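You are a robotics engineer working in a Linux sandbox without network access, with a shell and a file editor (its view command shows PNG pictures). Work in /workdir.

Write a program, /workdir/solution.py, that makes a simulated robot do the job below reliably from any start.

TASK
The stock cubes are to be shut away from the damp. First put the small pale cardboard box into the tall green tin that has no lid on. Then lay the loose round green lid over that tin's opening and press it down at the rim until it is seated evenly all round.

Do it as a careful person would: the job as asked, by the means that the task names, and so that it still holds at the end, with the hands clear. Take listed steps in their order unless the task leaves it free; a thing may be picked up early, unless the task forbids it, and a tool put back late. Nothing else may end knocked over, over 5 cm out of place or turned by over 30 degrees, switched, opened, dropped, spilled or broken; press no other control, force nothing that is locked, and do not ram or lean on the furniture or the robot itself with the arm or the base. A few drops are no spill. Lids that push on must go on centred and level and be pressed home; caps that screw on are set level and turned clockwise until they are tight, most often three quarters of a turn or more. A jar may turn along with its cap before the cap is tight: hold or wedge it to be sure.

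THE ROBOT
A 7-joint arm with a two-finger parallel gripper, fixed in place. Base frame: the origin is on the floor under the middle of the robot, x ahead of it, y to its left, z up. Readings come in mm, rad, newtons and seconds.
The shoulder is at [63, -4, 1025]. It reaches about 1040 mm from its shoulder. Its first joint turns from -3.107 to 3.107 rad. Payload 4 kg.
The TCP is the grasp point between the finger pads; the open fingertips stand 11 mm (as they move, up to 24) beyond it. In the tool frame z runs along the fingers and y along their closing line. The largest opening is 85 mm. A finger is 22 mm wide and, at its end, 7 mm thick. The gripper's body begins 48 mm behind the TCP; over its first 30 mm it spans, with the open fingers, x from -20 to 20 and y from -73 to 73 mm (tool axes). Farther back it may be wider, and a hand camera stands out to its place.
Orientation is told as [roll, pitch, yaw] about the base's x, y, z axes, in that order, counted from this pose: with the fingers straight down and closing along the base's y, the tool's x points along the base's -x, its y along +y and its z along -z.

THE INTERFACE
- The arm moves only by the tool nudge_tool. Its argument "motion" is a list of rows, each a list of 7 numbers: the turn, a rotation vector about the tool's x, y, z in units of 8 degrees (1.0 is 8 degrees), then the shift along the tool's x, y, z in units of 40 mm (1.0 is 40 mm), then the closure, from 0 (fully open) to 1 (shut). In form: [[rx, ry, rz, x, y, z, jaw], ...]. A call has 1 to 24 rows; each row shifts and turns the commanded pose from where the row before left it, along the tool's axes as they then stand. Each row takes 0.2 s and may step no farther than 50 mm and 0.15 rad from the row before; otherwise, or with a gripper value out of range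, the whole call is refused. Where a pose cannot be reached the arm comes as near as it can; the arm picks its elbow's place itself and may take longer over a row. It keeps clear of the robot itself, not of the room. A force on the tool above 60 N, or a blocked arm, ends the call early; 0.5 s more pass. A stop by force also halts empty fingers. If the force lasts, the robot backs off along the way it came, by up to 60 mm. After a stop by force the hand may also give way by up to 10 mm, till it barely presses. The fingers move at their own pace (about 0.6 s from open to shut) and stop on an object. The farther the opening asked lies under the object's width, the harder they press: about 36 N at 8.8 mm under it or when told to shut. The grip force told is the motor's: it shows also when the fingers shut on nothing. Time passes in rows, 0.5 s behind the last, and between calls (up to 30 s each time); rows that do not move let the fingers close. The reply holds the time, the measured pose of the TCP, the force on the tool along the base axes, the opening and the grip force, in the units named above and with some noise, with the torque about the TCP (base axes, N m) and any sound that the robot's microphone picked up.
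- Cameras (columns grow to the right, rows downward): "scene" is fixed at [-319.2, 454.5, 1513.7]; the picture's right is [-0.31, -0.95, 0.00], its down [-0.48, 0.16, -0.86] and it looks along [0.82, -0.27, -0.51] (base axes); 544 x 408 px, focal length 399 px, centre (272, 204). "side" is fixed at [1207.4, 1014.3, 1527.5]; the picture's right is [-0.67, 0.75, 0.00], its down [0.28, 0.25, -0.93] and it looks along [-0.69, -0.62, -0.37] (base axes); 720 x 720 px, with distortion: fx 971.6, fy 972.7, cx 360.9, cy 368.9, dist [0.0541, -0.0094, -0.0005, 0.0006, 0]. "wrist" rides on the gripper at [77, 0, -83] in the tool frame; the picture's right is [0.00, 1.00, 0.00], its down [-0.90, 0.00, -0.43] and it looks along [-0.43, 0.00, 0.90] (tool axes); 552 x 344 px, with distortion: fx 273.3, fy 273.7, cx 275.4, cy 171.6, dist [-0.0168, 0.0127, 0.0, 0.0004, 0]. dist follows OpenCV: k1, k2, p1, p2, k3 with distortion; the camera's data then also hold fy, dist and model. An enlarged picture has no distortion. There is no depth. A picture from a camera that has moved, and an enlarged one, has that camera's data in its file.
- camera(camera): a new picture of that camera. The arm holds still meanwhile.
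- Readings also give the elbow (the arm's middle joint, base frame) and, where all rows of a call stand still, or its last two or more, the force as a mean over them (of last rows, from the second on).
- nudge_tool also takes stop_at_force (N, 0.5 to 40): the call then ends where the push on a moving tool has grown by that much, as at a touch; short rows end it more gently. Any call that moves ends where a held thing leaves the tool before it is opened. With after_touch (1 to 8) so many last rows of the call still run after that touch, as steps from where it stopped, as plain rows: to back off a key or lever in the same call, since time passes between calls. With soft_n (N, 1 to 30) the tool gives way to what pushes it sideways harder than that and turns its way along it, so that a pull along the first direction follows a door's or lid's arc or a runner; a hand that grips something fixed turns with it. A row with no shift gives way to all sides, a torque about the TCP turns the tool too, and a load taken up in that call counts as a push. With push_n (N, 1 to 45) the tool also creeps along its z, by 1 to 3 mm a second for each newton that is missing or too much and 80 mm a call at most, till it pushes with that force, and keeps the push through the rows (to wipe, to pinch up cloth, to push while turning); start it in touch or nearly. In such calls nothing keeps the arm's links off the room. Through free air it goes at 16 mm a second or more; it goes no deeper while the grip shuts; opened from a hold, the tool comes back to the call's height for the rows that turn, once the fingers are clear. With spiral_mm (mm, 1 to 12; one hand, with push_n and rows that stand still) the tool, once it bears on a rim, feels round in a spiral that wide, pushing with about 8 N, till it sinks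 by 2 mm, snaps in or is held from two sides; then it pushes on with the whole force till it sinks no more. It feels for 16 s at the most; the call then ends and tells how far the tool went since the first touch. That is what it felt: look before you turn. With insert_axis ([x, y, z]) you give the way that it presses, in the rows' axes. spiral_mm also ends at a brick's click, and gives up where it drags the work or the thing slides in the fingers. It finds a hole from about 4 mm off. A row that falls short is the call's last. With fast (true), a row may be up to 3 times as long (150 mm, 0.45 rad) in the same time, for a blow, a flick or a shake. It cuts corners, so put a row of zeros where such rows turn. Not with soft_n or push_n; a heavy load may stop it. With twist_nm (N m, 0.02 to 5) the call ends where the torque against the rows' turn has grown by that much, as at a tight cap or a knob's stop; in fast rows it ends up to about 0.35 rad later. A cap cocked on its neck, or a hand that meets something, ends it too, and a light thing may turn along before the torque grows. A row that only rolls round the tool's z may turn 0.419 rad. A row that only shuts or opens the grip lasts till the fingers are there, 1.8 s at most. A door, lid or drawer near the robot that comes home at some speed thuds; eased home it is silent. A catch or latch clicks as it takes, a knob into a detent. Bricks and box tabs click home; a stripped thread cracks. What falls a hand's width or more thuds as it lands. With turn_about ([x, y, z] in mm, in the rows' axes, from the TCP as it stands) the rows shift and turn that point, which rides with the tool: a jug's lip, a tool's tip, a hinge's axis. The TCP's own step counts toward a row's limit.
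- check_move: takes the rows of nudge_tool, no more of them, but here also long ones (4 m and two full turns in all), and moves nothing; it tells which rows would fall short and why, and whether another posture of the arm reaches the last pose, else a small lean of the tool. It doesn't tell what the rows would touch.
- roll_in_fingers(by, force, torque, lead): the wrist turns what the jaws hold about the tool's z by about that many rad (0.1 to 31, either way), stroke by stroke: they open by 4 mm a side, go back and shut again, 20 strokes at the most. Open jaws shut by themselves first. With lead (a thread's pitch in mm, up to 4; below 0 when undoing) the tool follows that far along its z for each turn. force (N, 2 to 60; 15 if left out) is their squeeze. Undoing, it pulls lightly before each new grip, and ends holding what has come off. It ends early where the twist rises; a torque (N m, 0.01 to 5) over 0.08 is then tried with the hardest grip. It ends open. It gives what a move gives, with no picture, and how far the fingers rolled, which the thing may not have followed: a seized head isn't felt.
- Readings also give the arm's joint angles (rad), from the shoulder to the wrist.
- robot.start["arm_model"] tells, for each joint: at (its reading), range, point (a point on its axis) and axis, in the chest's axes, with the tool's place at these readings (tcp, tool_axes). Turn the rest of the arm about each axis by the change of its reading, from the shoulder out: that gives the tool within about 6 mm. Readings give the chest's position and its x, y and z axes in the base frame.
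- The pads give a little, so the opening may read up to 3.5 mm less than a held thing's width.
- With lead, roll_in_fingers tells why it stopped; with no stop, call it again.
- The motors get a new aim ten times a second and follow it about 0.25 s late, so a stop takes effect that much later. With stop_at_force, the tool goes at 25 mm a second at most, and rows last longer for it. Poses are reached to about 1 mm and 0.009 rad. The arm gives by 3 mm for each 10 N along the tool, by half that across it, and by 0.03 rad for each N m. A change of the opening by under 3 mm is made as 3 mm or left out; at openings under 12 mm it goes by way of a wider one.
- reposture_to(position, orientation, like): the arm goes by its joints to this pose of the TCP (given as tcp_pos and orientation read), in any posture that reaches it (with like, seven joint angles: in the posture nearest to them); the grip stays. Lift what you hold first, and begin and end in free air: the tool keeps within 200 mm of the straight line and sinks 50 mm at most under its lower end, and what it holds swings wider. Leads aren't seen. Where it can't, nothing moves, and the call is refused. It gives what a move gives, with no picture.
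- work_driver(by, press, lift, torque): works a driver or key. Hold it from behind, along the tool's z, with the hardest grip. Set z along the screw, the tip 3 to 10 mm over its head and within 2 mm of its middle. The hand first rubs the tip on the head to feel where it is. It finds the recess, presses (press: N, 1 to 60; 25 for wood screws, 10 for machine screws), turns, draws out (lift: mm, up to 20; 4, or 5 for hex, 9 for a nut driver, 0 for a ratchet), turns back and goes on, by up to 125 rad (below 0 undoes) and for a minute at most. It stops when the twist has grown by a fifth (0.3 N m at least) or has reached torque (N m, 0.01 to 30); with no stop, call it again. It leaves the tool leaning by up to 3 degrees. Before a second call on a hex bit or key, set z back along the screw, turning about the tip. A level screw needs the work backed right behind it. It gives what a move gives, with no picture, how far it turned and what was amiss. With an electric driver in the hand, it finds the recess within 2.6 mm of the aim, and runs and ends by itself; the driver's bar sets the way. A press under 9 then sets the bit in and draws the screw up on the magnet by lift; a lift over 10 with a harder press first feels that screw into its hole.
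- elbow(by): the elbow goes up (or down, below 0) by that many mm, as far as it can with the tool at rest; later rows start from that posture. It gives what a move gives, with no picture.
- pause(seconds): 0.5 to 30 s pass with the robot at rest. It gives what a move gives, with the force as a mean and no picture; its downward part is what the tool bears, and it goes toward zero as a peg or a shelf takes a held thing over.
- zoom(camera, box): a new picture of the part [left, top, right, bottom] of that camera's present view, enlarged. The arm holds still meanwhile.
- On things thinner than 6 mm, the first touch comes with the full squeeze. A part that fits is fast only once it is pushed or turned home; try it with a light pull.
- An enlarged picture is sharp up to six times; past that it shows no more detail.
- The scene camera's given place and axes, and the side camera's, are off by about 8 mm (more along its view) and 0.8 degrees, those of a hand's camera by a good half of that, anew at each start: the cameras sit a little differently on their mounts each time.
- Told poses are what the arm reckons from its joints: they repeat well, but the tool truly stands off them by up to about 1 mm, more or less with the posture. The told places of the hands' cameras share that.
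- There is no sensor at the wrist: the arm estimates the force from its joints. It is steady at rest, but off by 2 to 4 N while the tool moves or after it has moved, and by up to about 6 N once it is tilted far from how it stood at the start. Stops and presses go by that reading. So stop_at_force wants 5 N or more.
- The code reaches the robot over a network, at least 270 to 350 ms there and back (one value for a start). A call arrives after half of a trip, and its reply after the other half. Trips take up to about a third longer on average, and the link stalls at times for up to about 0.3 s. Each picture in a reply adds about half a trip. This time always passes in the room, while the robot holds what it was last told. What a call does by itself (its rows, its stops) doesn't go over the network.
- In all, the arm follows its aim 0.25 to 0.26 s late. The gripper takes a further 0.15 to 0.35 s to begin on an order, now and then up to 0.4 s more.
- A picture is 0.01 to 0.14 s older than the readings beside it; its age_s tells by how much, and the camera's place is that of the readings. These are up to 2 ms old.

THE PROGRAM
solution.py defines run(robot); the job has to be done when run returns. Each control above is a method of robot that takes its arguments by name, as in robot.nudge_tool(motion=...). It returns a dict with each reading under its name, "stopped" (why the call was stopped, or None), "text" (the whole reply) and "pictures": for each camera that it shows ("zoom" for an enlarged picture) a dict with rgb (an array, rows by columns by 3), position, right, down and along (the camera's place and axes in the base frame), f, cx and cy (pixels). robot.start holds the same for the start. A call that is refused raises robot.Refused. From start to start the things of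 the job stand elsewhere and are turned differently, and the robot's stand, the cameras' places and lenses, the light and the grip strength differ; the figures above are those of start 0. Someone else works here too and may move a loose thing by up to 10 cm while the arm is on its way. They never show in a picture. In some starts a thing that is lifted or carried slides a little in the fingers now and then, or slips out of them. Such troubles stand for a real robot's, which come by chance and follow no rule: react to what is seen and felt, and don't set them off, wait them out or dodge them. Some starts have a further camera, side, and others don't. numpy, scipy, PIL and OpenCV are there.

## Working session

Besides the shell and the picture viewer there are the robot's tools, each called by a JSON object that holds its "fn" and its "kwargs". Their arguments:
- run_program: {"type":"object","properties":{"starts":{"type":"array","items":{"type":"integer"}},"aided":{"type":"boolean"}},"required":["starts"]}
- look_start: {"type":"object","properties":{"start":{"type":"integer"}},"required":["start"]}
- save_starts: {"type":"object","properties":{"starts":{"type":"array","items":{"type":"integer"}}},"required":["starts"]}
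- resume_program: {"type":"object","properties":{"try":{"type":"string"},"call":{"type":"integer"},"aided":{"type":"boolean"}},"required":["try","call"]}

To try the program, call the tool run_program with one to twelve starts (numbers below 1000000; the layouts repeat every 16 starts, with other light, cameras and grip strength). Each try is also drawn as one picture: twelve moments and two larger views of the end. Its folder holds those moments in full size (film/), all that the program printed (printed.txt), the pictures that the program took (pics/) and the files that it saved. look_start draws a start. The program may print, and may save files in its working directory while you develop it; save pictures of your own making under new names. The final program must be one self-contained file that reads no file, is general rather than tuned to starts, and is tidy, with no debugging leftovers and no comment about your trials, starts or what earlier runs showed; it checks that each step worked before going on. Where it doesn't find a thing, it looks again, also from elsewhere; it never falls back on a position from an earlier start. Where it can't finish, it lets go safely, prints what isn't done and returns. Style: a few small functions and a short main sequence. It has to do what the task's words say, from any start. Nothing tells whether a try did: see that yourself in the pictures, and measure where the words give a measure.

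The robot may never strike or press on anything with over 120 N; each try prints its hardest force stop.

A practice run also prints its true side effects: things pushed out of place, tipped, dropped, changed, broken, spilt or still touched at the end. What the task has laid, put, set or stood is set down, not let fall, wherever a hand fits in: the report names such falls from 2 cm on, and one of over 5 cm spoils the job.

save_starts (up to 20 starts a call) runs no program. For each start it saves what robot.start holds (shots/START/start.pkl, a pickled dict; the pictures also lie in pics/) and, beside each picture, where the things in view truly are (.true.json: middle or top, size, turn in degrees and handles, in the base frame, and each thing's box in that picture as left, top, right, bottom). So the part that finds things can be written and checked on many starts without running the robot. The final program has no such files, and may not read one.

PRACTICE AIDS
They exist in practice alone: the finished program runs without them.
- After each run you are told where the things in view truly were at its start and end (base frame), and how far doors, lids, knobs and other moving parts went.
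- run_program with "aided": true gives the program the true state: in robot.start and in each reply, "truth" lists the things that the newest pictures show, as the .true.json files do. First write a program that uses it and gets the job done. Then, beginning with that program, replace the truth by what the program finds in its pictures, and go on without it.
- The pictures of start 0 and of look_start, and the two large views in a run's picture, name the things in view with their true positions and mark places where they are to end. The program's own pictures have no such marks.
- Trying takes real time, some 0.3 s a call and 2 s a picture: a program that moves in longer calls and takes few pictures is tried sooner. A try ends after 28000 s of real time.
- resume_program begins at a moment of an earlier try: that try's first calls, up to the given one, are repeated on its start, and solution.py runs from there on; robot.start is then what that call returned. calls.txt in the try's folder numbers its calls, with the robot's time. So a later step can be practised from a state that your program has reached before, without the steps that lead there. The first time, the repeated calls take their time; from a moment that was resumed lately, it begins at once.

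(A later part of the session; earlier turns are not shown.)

```bash
cd /workdir && cat runs/115_start5160/log.txt | tail -80; python3 dev/seatstats.py 115 116; cat dev/res3.py; cat dev/mk_spy.sh
```

```text
129 398.5 persist/shut_tin/seat_lid/ease_in/<genexpr>/rest_on/poise/move nudge {'motion': 15} [557.9, 357.8, 1110.8] [0.049, -0.006, -0.979] F [-0.1, 0.6, -4.0] gap 0.0 31.8 J [0.6, 0.8, 0.0, 0.5, -0.0, 1.8, 1.5]  
130 399.5 persist/shut_tin/seat_lid/ease_in/<genexpr>/rest_on/poise/move nudge {'motion': 1} [557.4, 356.3, 1102.0] [0.043, 0.004, -0.982] F [-1.5, -0.2, -2.9] gap 0.0 32.3 J [0.6, 0.8, 0.0, 0.5, -0.0, 1.8, 1.5]  
131 402.4 persist/shut_tin/seat_lid/ease_in/<genexpr>/rest_on nudge {'motion': 10} [557.5, 357.3, 1088.4] [0.051, 0.002, -0.981] F [-2.3, -0.8, 6.0] gap 0.0 30.3 J [0.6, 0.8, 0.0, 0.6, -0.0, 1.7, 1.5]  
132 404.8 persist/shut_tin/seat_lid/press/push nudge {'motion': 8, 'push_n': 20, 'insert_axis': [-0.0019999986666669363, -0.05097779241927761, 0.998697784460039]} [557.2, 357.1, 1088.1] [0.065, 0.003, -0.981] F [-4.7, -0.9, 20.7] gap 0.0 29.8 J [0.6, 0.7, 0.0, 0.6, -0.0, 1.7, 1.5]  
133 407.2 persist/shut_tin/seat_lid/press/push nudge {'motion': 8, 'push_n': 45, 'insert_axis': [-0.0029999955000020208, -0.06495394654092705, 0.9978837531775723]} [556.6, 356.7, 1087.9] [0.089, 0.002, -0.981] F [-5.4, -1.6, 44.8] gap 0.0 29.6 J [0.6, 0.7, 0.0, 0.7, -0.0, 1.6, 1.5]  
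134 409.6 persist/shut_tin/seat_lid/press/push nudge {'motion': 8, 'push_n': 5, 'insert_axis': [-0.001999998666666933, -0.08888237392667617, 0.9960401214863241]} [557.7, 357.4, 1088.6] [0.045, 0.002, -0.981] F [-4.6, -0.7, 4.5] gap 0.0 30.3 J [0.6, 0.8, 0.0, 0.6, -0.0, 1.7, 1.5]  
135 411.3 persist/shut_tin/seat_lid/press/back_off nudge {'motion': 4} [557.1, 356.8, 1131.4] [0.044, 0.003, -0.983] F [-0.7, 0.3, -2.6] gap 0.0 32.6 J [0.6, 0.8, 0.0, 0.3, -0.0, 2.0, 1.5]  
136 412.3 persist/shut_tin/seat_lid/rest_on/poise/move nudge {'motion': 1} [556.9, 356.4, 1130.0] [0.078, 0.002, -0.982] F [-1.0, 1.2, -3.3] gap 0.0 32.4 J [0.6, 0.8, 0.0, 0.4, -0.0, 1.9, 1.5]  
137 416.1 persist/shut_tin/seat_lid/rest_on/poise/move nudge {'motion': 15} [466.2, 394.4, 1120.1] [-0.009, 0.005, -2.555] F [0.3, -1.9, -1.8] gap 0.0 32.3 J [0.8, 0.7, 0.2, 0.7, -0.2, 1.8, -0.1]  
138 417.1 persist/shut_tin/seat_lid/rest_on/poise/move nudge {'motion': 1} [465.6, 394.4, 1110.1] [0.005, -0.002, -2.555] F [-0.4, -0.7, -2.6] gap 0.0 32.3 J [0.9, 0.7, 0.2, 0.7, -0.1, 1.8, -0.1]  
139 419.9 persist/shut_tin/seat_lid/rest_on nudge {'motion': 10} [465.6, 394.5, 1096.1] [0.003, 0.003, -2.553] F [-1.0, 0.0, 4.0] gap 0.0 29.9 J [0.9, 0.6, 0.2, 0.8, -0.1, 1.7, -0.1]  
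140 422.4 persist/shut_tin/seat_lid/press/push nudge {'motion': 8, 'push_n': 20, 'insert_axis': [-0.002999995500002025, -0.0029999820000324, 0.999991000027]} [465.5, 394.3, 1095.9] [0.0, 0.014, -2.554] F [-0.7, -0.1, 19.4] gap 0.0 29.7 J [0.9, 0.6, 0.2, 0.8, -0.1, 1.7, -0.1]  
141 424.8 persist/shut_tin/seat_lid/press/push nudge {'motion': 8, 'push_n': 33, 'insert_axis': [-0.013999542671148512, 4.336808689942018e-19, 0.9999020016006562]} [465.4, 394.2, 1095.9] [-0.003, 0.021, -2.553] F [-1.6, -0.7, 33.0] gap 0.0 30.0 J [0.9, 0.6, 0.2, 0.8, -0.1, 1.7, -0.1]  
142 427.2 persist/shut_tin/seat_lid/press/push nudge {'motion': 8, 'push_n': 5, 'insert_axis': [-0.02099845653403382, 0.0029993340253040082, 0.9997750090988438]} [465.6, 394.5, 1096.1] [0.003, 0.005, -2.553] F [-0.5, -0.1, 5.4] gap 0.0 30.0 J [0.9, 0.6, 0.2, 0.8, -0.1, 1.7, -0.1]  
143 428.8 persist/shut_tin/seat_lid/press/back_off nudge {'motion': 4} [465.8, 394.4, 1136.8] [0.007, -0.003, -2.553] F [-1.2, 0.6, -3.5] gap 0.0 32.1 J [0.8, 0.7, 0.2, 0.6, -0.1, 1.9, -0.1]  
   # TROUBLE the lid's rim does not lie firmly at its full depth all round
144 431.0 persist/let_go/let_go/release/grip nudge {'motion': 5} [465.5, 394.6, 1136.9] [0.007, -0.003, -2.553] F [-1.2, 0.8, -3.4] gap 11.9 0.1 J [0.8, 0.7, 0.2, 0.6, -0.1, 1.9, -0.1]  
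145 432.3 persist/let_go/let_go/rise/move nudge {'motion': 1} [465.6, 394.3, 1168.5] [-0.005, 0.057, -2.555] F [-2.0, -0.7, -3.3] gap 11.9 0.1 J [0.8, 0.7, 0.2, 0.5, -0.1, 1.9, -0.1]  
146 435.1 persist/shut_tin/lid_on/look_down/grip nudge {'motion': 5} [465.6, 394.4, 1168.4] [-0.005, 0.056, -2.555] F [-1.9, -0.4, -3.2] gap 85.3 0.0 J [0.8, 0.7, 0.2, 0.5, -0.1, 1.9, -0.1]  
147 438.9 persist/shut_tin/lid_on/look_down/aim/travel/move nudge {'motion': 15} [493.0, 303.9, 1236.0] [0.166, 0.0, -0.946] F [0.0, 0.4, -4.6] gap 85.3 0.1 J [0.6, 0.5, -0.1, 0.6, 0.0, 1.9, 1.6]  
148 persist/shut_tin/lid_on/look_down/look camera {'camera': 'wrist'}  [('box', [468.0, 353.0, 760.0], 145.0, 0), ('tin', [507.0, 330.0, 894.0], -22.0, 0), ('lid', [507.0, 330.0, 1068.0], -128.0, 0)]
149 442.1 persist/shut_tin/seat_lid/grip nudge {'motion': 5} [493.0, 304.2, 1235.5] [0.164, -0.001, -0.942] F [0.0, 0.8, -4.9] gap 0.0 30.6 J [0.6, 0.5, -0.1, 0.6, 0.0, 1.9, 1.6]  
150 443.1 persist/shut_tin/seat_lid/feel_top/poise/move nudge {'motion': 1} [493.0, 304.3, 1235.5] [0.164, -0.001, -0.942] F [-0.1, 0.9, -5.0] gap 0.0 30.8 J [0.6, 0.5, -0.1, 0.6, 0.0, 1.9, 1.6]  
151 447.3 persist/shut_tin/seat_lid/feel_top/poise/move nudge {'motion': 17} [467.4, 428.6, 1117.9] [0.0, 0.0, -2.742] F [0.1, -0.4, -2.2] gap 0.0 30.2 J [0.9, 0.8, 0.2, 0.5, -0.1, 1.9, -0.4]  
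152 448.3 persist/shut_tin/seat_lid/feel_top/poise/move nudge {'motion': 1} [466.9, 428.7, 1106.9] [0.0, 0.0, -2.739] F [0.0, 0.7, -2.8] gap 0.0 30.2 J [0.9, 0.8, 0.3, 0.5, -0.2, 1.9, -0.3]  
153 452.1 persist/shut_tin/seat_lid/feel_top/touch nudge {'motion': 18, 'stop_at_force': 6} [467.4, 429.1, 1091.4] [0.0, 0.0, -2.739] F [-1.4, 0.2, -0.9] gap 0.0 30.0 J [0.9, 0.7, 0.2, 0.6, -0.2, 1.8, -0.3] stopped in row 15: the force on the tool changed by as much as was ask 
154 454.6 persist/shut_tin/seat_lid/feel_top/push nudge {'motion': 8, 'push_n': 6, 'insert_axis': [0.0, 0.0, 1.0]} [467.5, 429.0, 1091.4] [-0.003, 0.005, -2.738] F [-1.0, 0.6, 7.0] gap 0.0 30.1 J [0.9, 0.7, 0.2, 0.6, -0.2, 1.8, -0.3]  
155 455.6 persist/shut_tin/seat_lid/feel_top/poise/move nudge {'motion': 1} [467.6, 429.4, 1110.5] [0.004, 0.0, -2.74] F [0.9, 0.5, -3.0] gap 0.0 30.0 J [0.9, 0.8, 0.2, 0.5, -0.2, 1.9, -0.3]  
156 456.6 persist/shut_tin/seat_lid/feel_top/poise/move nudge {'motion': 1} [467.1, 429.5, 1118.1] [-0.01, 0.0, -2.739] F [0.4, 0.6, -2.8] gap 0.0 30.5 J [0.9, 0.8, 0.2, 0.5, -0.2, 1.9, -0.3]  
157 460.4 persist/shut_tin/seat_lid/feel_top/poise/move nudge {'motion': 15} [407.6, 281.5, 1117.0] [0.002, 0.0, -1.166] F [-1.4, 0.4, -3.4] gap 0.0 30.4 J [0.6, 0.3, -0.1, 1.2, 0.0, 1.6, 1.3]  
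158 461.4 persist/shut_tin/seat_lid/feel_top/poise/move nudge {'motion': 1} [408.2, 282.9, 1107.9] [0.0, 0.0, -1.167] F [-0.8, -1.6, -2.6] gap 0.0 30.3 J [0.6, 0.3, -0.1, 1.3, 0.0, 1.6, 1.3]  
159 465.1 persist/shut_tin/seat_lid/feel_top/touch nudge {'motion': 19, 'stop_at_force': 6} [408.1, 282.9, 1091.5] [0.0, 0.0, -1.167] F [-0.6, 0.0, -1.6] gap 0.0 30.0 J [0.6, 0.3, -0.1, 1.3, 0.0, 1.5, 1.3] stopped in row 14: the force on the tool changed by as much as was ask 
160 467.5 persist/shut_tin/seat_lid/feel_top/push nudge {'motion': 8, 'push_n': 6, 'insert_axis': [0.0, 0.0, 1.0]} [408.1, 282.8, 1091.4] [0.004, 0.0, -1.168] F [-3.1, -0.2, 6.2] gap 0.0 29.6 J [0.6, 0.3, -0.1, 1.3, 0.0, 1.5, 1.3]  
161 468.5 persist/shut_tin/seat_lid/feel_top/poise/move nudge {'motion': 1} [408.1, 282.7, 1112.2] [0.002, 0.0, -1.168] F [0.2, 0.9, -2.3] gap 0.0 30.6 J [0.6, 0.3, -0.1, 1.3, 0.0, 1.6, 1.3]  
162 469.5 persist/shut_tin/seat_lid/feel_top/poise/move nudge {'motion': 1} [407.9, 282.6, 1117.3] [0.002, 0.0, -1.168] F [0.8, 0.8, -2.1] gap 0.0 30.5 J [0.6, 0.3, -0.1, 1.2, 0.0, 1.6, 1.3]  
163 473.3 persist/shut_tin/seat_lid/feel_top/poise/move nudge {'motion': 15} [554.9, 222.2, 1117.7] [0.003, 0.002, -2.747] F [-1.8, 1.5, -1.2] gap 0.0 30.3 J [0.5, 0.6, 0.2, 0.8, -0.1, 1.7, 0.1]  
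164 474.3 persist/shut_tin/seat_lid/feel_top/poise/move nudge {'motion': 1} [555.3, 223.4, 1107.9] [-0.002, -0.004, -2.735] F [0.8, 2.5, -1.9] gap 0.0 30.7 J [0.5, 0.6, 0.2, 0.9, -0.1, 1.7, 0.1]  
165 478.2 persist/shut_tin/seat_lid/feel_top/touch nudge {'motion': 19, 'stop_at_force': 6} [555.2, 223.6, 1091.6] [-0.002, -0.004, -2.735] F [1.0, 1.3, -1.2] gap 0.0 30.7 J [0.5, 0.6, 0.2, 0.9, -0.1, 1.7, 0.1] stopped in row 15: the force on the tool changed by as much as was ask 
166 480.6 persist/shut_tin/seat_lid/feel_top/push nudge {'motion': 8, 'push_n': 6, 'insert_axis': [0.003999989333341866, 0.0019999826666989334, 0.9999900000273332]} [555.2, 223.3, 1091.5] [-0.002, 0.002, -2.735] F [1.4, 1.3, 6.0] gap 0.0 30.0 J [0.5, 0.6, 0.2, 0.9, -0.1, 1.6, 0.1]  
167 481.6 persist/shut_tin/seat_lid/feel_top/poise/move nudge {'motion': 1} [555.2, 223.3, 1110.7] [-0.002, 0.002, -2.735] F [-1.2, -0.5, -2.7] gap 0.0 30.5 J [0.5, 0.6, 0.2, 0.9, -0.1, 1.7, 0.1]  
168 482.6 persist/shut_tin/seat_lid/feel_top/poise/move nudge {'motion': 1} [555.2, 223.4, 1116.6] [-0.002, 0.002, -2.735] F [-0.3, 1.0, -2.8] gap 0.0 29.9 J [0.5, 0.6, 0.2, 0.8, -0.1, 1.7, 0.1]  
169 486.4 persist/shut_tin/seat_lid/feel_top/poise/move nudge {'motion': 15} [610.8, 367.4, 1116.4] [0.203, 0.035, -1.166] F [-0.3, 1.8, -1.2] gap 0.0 30.5 J [0.6, 0.8, -0.0, 0.4, 0.0, 1.7, 1.4]  
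170 487.4 persist/shut_tin/seat_lid/feel_top/poise/move nudge {'motion': 1} [609.7, 366.9, 1107.4] [0.194, 0.042, -1.168] F [-0.3, 0.5, -3.2] gap 0.0 30.3 J [0.6, 0.8, -0.1, 0.5, 0.0, 1.7, 1.4]  
171 491.4 persist/shut_tin/seat_lid/feel_top/touch nudge {'motion': 19, 'stop_at_force': 6} [610.1, 365.7, 1092.2] [0.194, 0.042, -1.168] F [-1.6, -1.4, -3.2] gap 0.0 30.4 J [0.6, 0.8, -0.1, 0.6, 0.0, 1.6, 1.4] stopped in row 16: the force on the tool changed by as much as was ask 
172 493.8 persist/shut_tin/seat_lid/feel_top/push nudge {'motion': 8, 'push_n': 6, 'insert_axis': [-0.04198765308904787, -0.19261537885256275, 0.9803756182288286]} [609.9, 365.7, 1091.9] [0.204, 0.04, -1.166] F [-1.6, -1.2, 5.7] gap 0.0 29.8 J [0.6, 0.8, -0.1, 0.6, 0.0, 1.6, 1.4]  
173 494.9 persist/shut_tin/seat_lid/ease_in/<genexpr>/rest_on/poise/move nudge {'motion': 1} [609.8, 365.9, 1101.9] [0.194, 0.039, -1.168] F [-1.5, 1.0, -3.3] gap 0.0 30.3 J [0.6, 0.8, -0.1, 0.5, 0.0, 1.6, 1.4]  
174 495.9 persist/shut_tin/seat_lid/ease_in/<genexpr>/rest_on/poise/move nudge {'motion': 1} [609.9, 365.8, 1112.3] [0.208, 0.038, -1.166] F [-1.5, -0.6, -2.0] gap 0.0 30.1 J [0.6, 0.8, -0.1, 0.5, 0.0, 1.6, 1.4]  
175 499.3 persist/shut_tin/seat_lid/ease_in/<genexpr>/rest_on/poise/move nudge {'motion': 13} [479.0, 373.2, 1111.8] [-0.005, -0.004, -2.557] F [-0.6, 0.2, -1.3] gap 0.0 29.9 J [0.8, 0.6, 0.2, 0.7, -0.1, 1.8, -0.1]  
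176 500.3 persist/shut_tin/seat_lid/ease_in/<genexpr>/rest_on/poise/move nudge {'motion': 1} [479.7, 373.8, 1101.8] [0.002, -0.002, -2.555] F [-1.0, 1.1, -2.1] gap 0.0 30.0 J [0.8, 0.6, 0.2, 0.8, -0.1, 1.7, -0.1]  
177 503.2 persist/shut_tin/seat_lid/ease_in/<genexpr>/rest_on nudge {'motion': 10} [479.7, 373.2, 1088.5] [0.002, 0.005, -2.546] F [1.1, 1.6, 2.1] gap 0.0 30.2 J [0.8, 0.6, 0.1, 0.8, -0.1, 1.7, -0.1]  
178 504.2 persist/shut_tin/seat_lid/ease_in/<genexpr>/rest_on/poise/move nudge {'motion': 1} [480.0, 373.8, 1105.5] [0.002, 0.0, -2.548] F [-0.5, 0.4, -5.3] gap 0.0 30.4 J [0.8, 0.6, 0.1, 0.8, -0.1, 1.7, -0.1]  
179 505.3 persist/shut_tin/seat_lid/ease_in/<genexpr>/rest_on/poise/move nudge {'motion': 1} [479.4, 372.6, 1112.6] [0.002, 0.002, -2.548] F [1.1, -0.6, -4.2] gap 0.0 29.9 J [0.8, 0.6, 0.1, 0.7, -0.1, 1.8, -0.1]  
180 509.1 persist/shut_tin/seat_lid/ease_in/<genexpr>/rest_on/poise/move nudge {'motion': 15} [463.9, 294.9, 1110.8] [0.003, -0.002, -0.983] F [-0.6, 0.2, -1.7] gap 0.0 29.9 J [0.5, 0.5, -0.2, 1.1, 0.1, 1.6, 1.5]  
181 510.1 persist/shut_tin/seat_lid/ease_in/<genexpr>/rest_on/poise/move nudge {'motion': 1} [463.3, 294.7, 1102.2] [0.002, -0.002, -0.984] F [-0.9, 0.3, -1.6] gap 0.0 30.0 J [0.5, 0.5, -0.2, 1.1, 0.1, 1.6, 1.5]  
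182 512.9 persist/shut_tin/seat_lid/ease_in/<genexpr>/rest_on nudge {'motion': 10} [463.3, 294.6, 1088.4] [0.009, -0.002, -0.985] F [-1.6, -0.7, 5.2] gap 0.0 30.0 J [0.5, 0.5, -0.2, 1.1, 0.1, 1.5, 1.5]  
183 513.9 persist/shut_tin/seat_lid/ease_in/<genexpr>/rest_on/poise/move nudge {'motion': 1} [463.7, 294.6, 1105.8] [0.004, -0.002, -0.984] F [-0.7, -2.1, -4.2] gap 0.0 30.1 J [0.5, 0.5, -0.2, 1.1, 0.1, 1.6, 1.5]  
184 515.0 persist/shut_tin/seat_lid/ease_in/<genexpr>/rest_on/poise/move nudge {'motion': 1} [462.4, 294.8, 1111.5] [0.011, 0.003, -0.984] F [-0.1, -0.1, -3.3] gap 0.0 30.6 J [0.5, 0.5, -0.2, 1.1, 0.1, 1.6, 1.5]  
185 518.9 persist/shut_tin/seat_lid/ease_in/<genexpr>/rest_on/poise/move nudge {'motion': 15} [543.6, 278.3, 1111.5] [-0.004, -0.006, -2.557] F [-0.6, 0.4, -2.7] gap 0.0 29.7 J [0.6, 0.6, 0.2, 0.8, -0.1, 1.8, 0.1]  
186 519.9 persist/shut_tin/seat_lid/ease_in/<genexpr>/rest_on/poise/move nudge {'motion': 1} [542.1, 277.8, 1102.9] [0.005, 0.0, -2.555] F [0.1, -0.1, -1.2] gap 0.0 30.8 J [0.6, 0.6, 0.2, 0.8, -0.1, 1.7, 0.1]  
187 523.0 persist/shut_tin/seat_lid/ease_in/<genexpr>/rest_on nudge {'motion': 11} [543.1, 278.6, 1088.5] [0.005, 0.007, -2.555] F [0.4, 0.5, 7.6] gap 0.0 30.3 J [0.6, 0.6, 0.2, 0.9, -0.1, 1.7, 0.1]  
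188 524.0 persist/shut_tin/seat_lid/ease_in/<genexpr>/rest_on/poise/move nudge {'motion': 1} [544.4, 278.8, 1104.1] [0.005, 0.0, -2.555] F [0.3, 0.0, -3.5] gap 0.0 30.3 J [0.6, 0.6, 0.2, 0.8, -0.1, 1.7, 0.1]  
189 525.0 persist/shut_tin/seat_lid/ease_in/<genexpr>/rest_on/poise/move nudge {'motion': 1} [542.7, 278.1, 1112.4] [0.007, 0.014, -2.555] F [2.0, -1.8, -2.8] gap 0.0 30.2 J [0.6, 0.6, 0.2, 0.8, -0.1, 1.7, 0.1]  
190 528.8 persist/shut_tin/seat_lid/ease_in/<genexpr>/rest_on/poise/move nudge {'motion': 15} [557.5, 357.8, 1110.9] [0.044, 0.005, -0.981] F [-0.8, -0.5, -0.4] gap 0.0 30.2 J [0.6, 0.8, -0.1, 0.4, 0.1, 1.9, 1.5]  
191 530.0 persist/shut_tin/seat_lid/ease_in/<genexpr>/rest_on/poise/move nudge {'motion': 1} [557.5, 356.7, 1101.9] [0.044, 0.005, -0.981] F [-1.8, 0.4, -2.4] gap 0.0 30.0 J [0.6, 0.8, -0.1, 0.5, 0.1, 1.8, 1.5]  
192 532.8 persist/shut_tin/seat_lid/ease_in/<genexpr>/rest_on nudge {'motion': 10} [557.5, 356.9, 1088.5] [0.047, -0.002, -0.981] F [-1.6, 0.3, 6.0] gap 0.0 29.4 J [0.6, 0.8, -0.1, 0.6, 0.1, 1.7, 1.5]  
193 535.2 persist/shut_tin/seat_lid/press/push nudge {'motion': 8, 'push_n': 20, 'insert_axis': [0.001999998666666933, -0.04698260411240972, 0.9988937055143305]} [557.3, 356.7, 1088.3] [0.059, 0.0, -0.981] F [-2.1, -0.4, 19.2] gap 0.0 29.9 J [0.6, 0.8, -0.1, 0.6, 0.1, 1.7, 1.5]  
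194 537.6 persist/shut_tin/seat_lid/press/push nudge {'motion': 8, 'push_n': 45, 'insert_axis': [3.469446951953614e-18, -0.058965776123875394, 0.9982600048314612]} [556.7, 356.3, 1088.0] [0.084, 0.0, -0.981] F [-3.8, -2.3, 44.9] gap 0.0 29.5 J [0.6, 0.7, -0.1, 0.7, 0.1, 1.7, 1.5]  
195 540.0 persist/shut_tin/seat_lid/press/push nudge {'motion': 8, 'push_n': 5, 'insert_axis': [0.0, -0.0839012508451408, 0.9964740739761475]} [557.7, 357.1, 1088.4] [0.044, -0.002, -0.983] F [-2.7, -1.1, 4.8] gap 0.0 29.7 J [0.6, 0.8, -0.1, 0.6, 0.1, 1.8, 1.5]  
196 541.6 persist/shut_tin/seat_lid/press/back_off nudge {'motion': 4} [556.4, 356.3, 1130.9] [0.04, 0.0, -0.981] F [-2.7, 1.8, -2.3] gap 0.0 30.5 J [0.6, 0.9, -0.1, 0.3, 0.1, 2.0, 1.5]  
197 542.6 persist/shut_tin/seat_lid/rest_on/poise/move nudge {'motion': 1} [555.9, 355.9, 1130.6] [0.079, 0.0, -0.979] F [-2.2, 1.3, -2.6] gap 0.0 30.7 J [0.6, 0.8, -0.1, 0.4, 0.1, 1.9, 1.5]  
198 546.5 persist/shut_tin/seat_lid/rest_on/poise/move nudge {'motion': 15} [466.0, 395.2, 1120.4] [0.004, 0.003, -2.555] F [-1.1, 0.3, -3.2] gap 0.0 30.1 J [0.8, 0.7, 0.1, 0.7, -0.1, 1.8, -0.1]  
199 547.5 persist/shut_tin/seat_lid/rest_on/poise/move nudge {'motion': 1} [464.9, 393.5, 1109.8] [-0.005, -0.002, -2.553] F [0.2, 1.3, -1.3] gap 0.0 30.6 J [0.8, 0.7, 0.1, 0.7, -0.1, 1.8, -0.1]  
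200 550.3 persist/shut_tin/seat_lid/rest_on nudge {'motion': 10} [465.6, 394.6, 1096.3] [-0.005, 0.004, -2.553] F [1.9, 0.8, 3.8] gap 0.0 29.4 J [0.8, 0.6, 0.1, 0.8, -0.1, 1.7, -0.1]  
201 552.7 persist/shut_tin/seat_lid/press/push nudge {'motion': 8, 'push_n': 20, 'insert_axis': [-0.003999989333341867, 0.004999939166912708, 0.9999795001367081]} [465.5, 394.4, 1096.0] [-0.011, 0.012, -2.552] F [0.3, 0.4, 19.3] gap 0.0 30.1 J [0.8, 0.6, 0.1, 0.8, -0.1, 1.7, -0.1]  
202 555.1 persist/shut_tin/seat_lid/press/push nudge {'motion': 8, 'push_n': 33, 'insert_axis': [-0.01199971200207359, 0.010998986193484422, 0.9998675058299388]} [465.3, 394.3, 1096.0] [-0.01, 0.021, -2.552] F [1.5, -0.1, 33.1] gap 0.0 30.1 J [0.8, 0.6, 0.1, 0.8, -0.1, 1.7, -0.1]  
203 557.5 persist/shut_tin/seat_lid/press/push nudge {'motion': 8, 'push_n': 5, 'insert_axis': [-0.02099845653403382, 0.009997628451947689, 0.9997295195444239]} [465.6, 394.6, 1096.2] [-0.007, 0.004, -2.552] F [0.7, 1.0, 5.3] gap 0.0 30.1 J [0.8, 0.6, 0.1, 0.8, -0.1, 1.7, -0.1]  
204 559.2 persist/shut_tin/seat_lid/press/back_off nudge {'motion': 4} [466.2, 394.5, 1138.2] [-0.004, -0.002, -2.553] F [1.3, 0.4, -2.1] gap 0.0 30.5 J [0.8, 0.7, 0.1, 0.6, -0.1, 1.9, -0.2]  
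   # TROUBLE the lid's rim does not lie firmly at its full depth all round
205 561.4 persist/let_go/let_go/release/grip nudge {'motion': 5} [466.3, 394.6, 1138.5] [-0.004, -0.002, -2.552] F [0.8, 0.8, -1.9] gap 11.9 0.0 J [0.8, 0.7, 0.1, 0.6, -0.1, 1.9, -0.2]  
206 562.4 persist/let_go/let_go/rise/move nudge {'motion': 1} [466.2, 394.6, 1168.0] [-0.019, 0.057, -2.552] F [0.0, -1.1, -3.0] gap 11.9 0.0 J [0.8, 0.7, 0.1, 0.5, -0.1, 1.9, -0.2]  
115_start5160  |f 1.8 |f 1.3 |f 2.7 |f 4.9 |f 2.2 |f 1.8 |f 2.0 |f 2.2 >f 2.1 | 1.6 > 1.6
115_start5160  |f 1.9 |f 2.1 |f 2.0 |f 1.9 >f 2.1 | 2.0 > 2.0
115_start5160  |f 2.1 |f 1.8 |f 2.1 |f 2.1 >f 2.0 | 2.2 > 2.1
116_start5160  |f 1.8 |f 1.9 |f 2.0 |f 1.9 >f 2.0 | 2.1 > 2.2
116_start5160  |f 1.7 |f 1.4 |f 1.6 |f 1.4 >f 0.1 | 0.0 >-0.1 |-0.3 >-0.3 |-0.1 >-0.2 | 0.1 > 0.1
# usage: res3.py runfolder x y yaw -> solution.py that resumes at shut_tin with the mount measured in that try
import sys,glob,pickle,numpy as np
sys.path.insert(0,'.')
import final as F
pics=[];tin=None
for f in sorted(glob.glob(sys.argv[1]+'/p*.pkl')):
    d=pickle.load(open(f,'rb'))
    if 'calibrate' in d.get('where',''): pics.append(d['pictures']['wrist']); tin=d
t=[x for x in tin['truth'] if x['name'].endswith('tin')][0]
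class A:
    def aim(s,*a): pass
    def look(s): return pics.pop(0)
a=A(); T=F.Thing(F.at_height(np.array(t['centre'],float),F.TIN_TOP)); F.calibrate(a,T); print(a.mount,T.top)
s=open('final.py').read()+f'''
def survey(arm, tin):
    tin.top = np.array([{sys.argv[2]}, {sys.argv[3]}, TIN_TOP]); tin.yaw = np.radians({sys.argv[4]})
    arm.mount = np.array({a.mount.tolist()})
def stow_box(arm, tin): pass
_lg = let_go
def let_go(arm):
    import sys; note("TROUBLE", sys.exc_info()[1]); _lg(arm)
'''+open('dev/spy.py').read()
open('solution.py','w').write(s)
cd /workdir; { cat final.py; cat <<'P'

_lg = let_go
def let_go(arm):
    import sys; note("TROUBLE", sys.exc_info()[1]); _lg(arm)
_st = spot_tin
def spot_tin(*a, **k):
    r = _st(*a, **k)
    if r is None: note("MISS tin")
    return r
_sl = seat_lid
def seat_lid(*a, **k):
    r = _sl(*a, **k)
    if not r: note("COCKED")
    return r
P
cat dev/spy.py; } > solution.py
```

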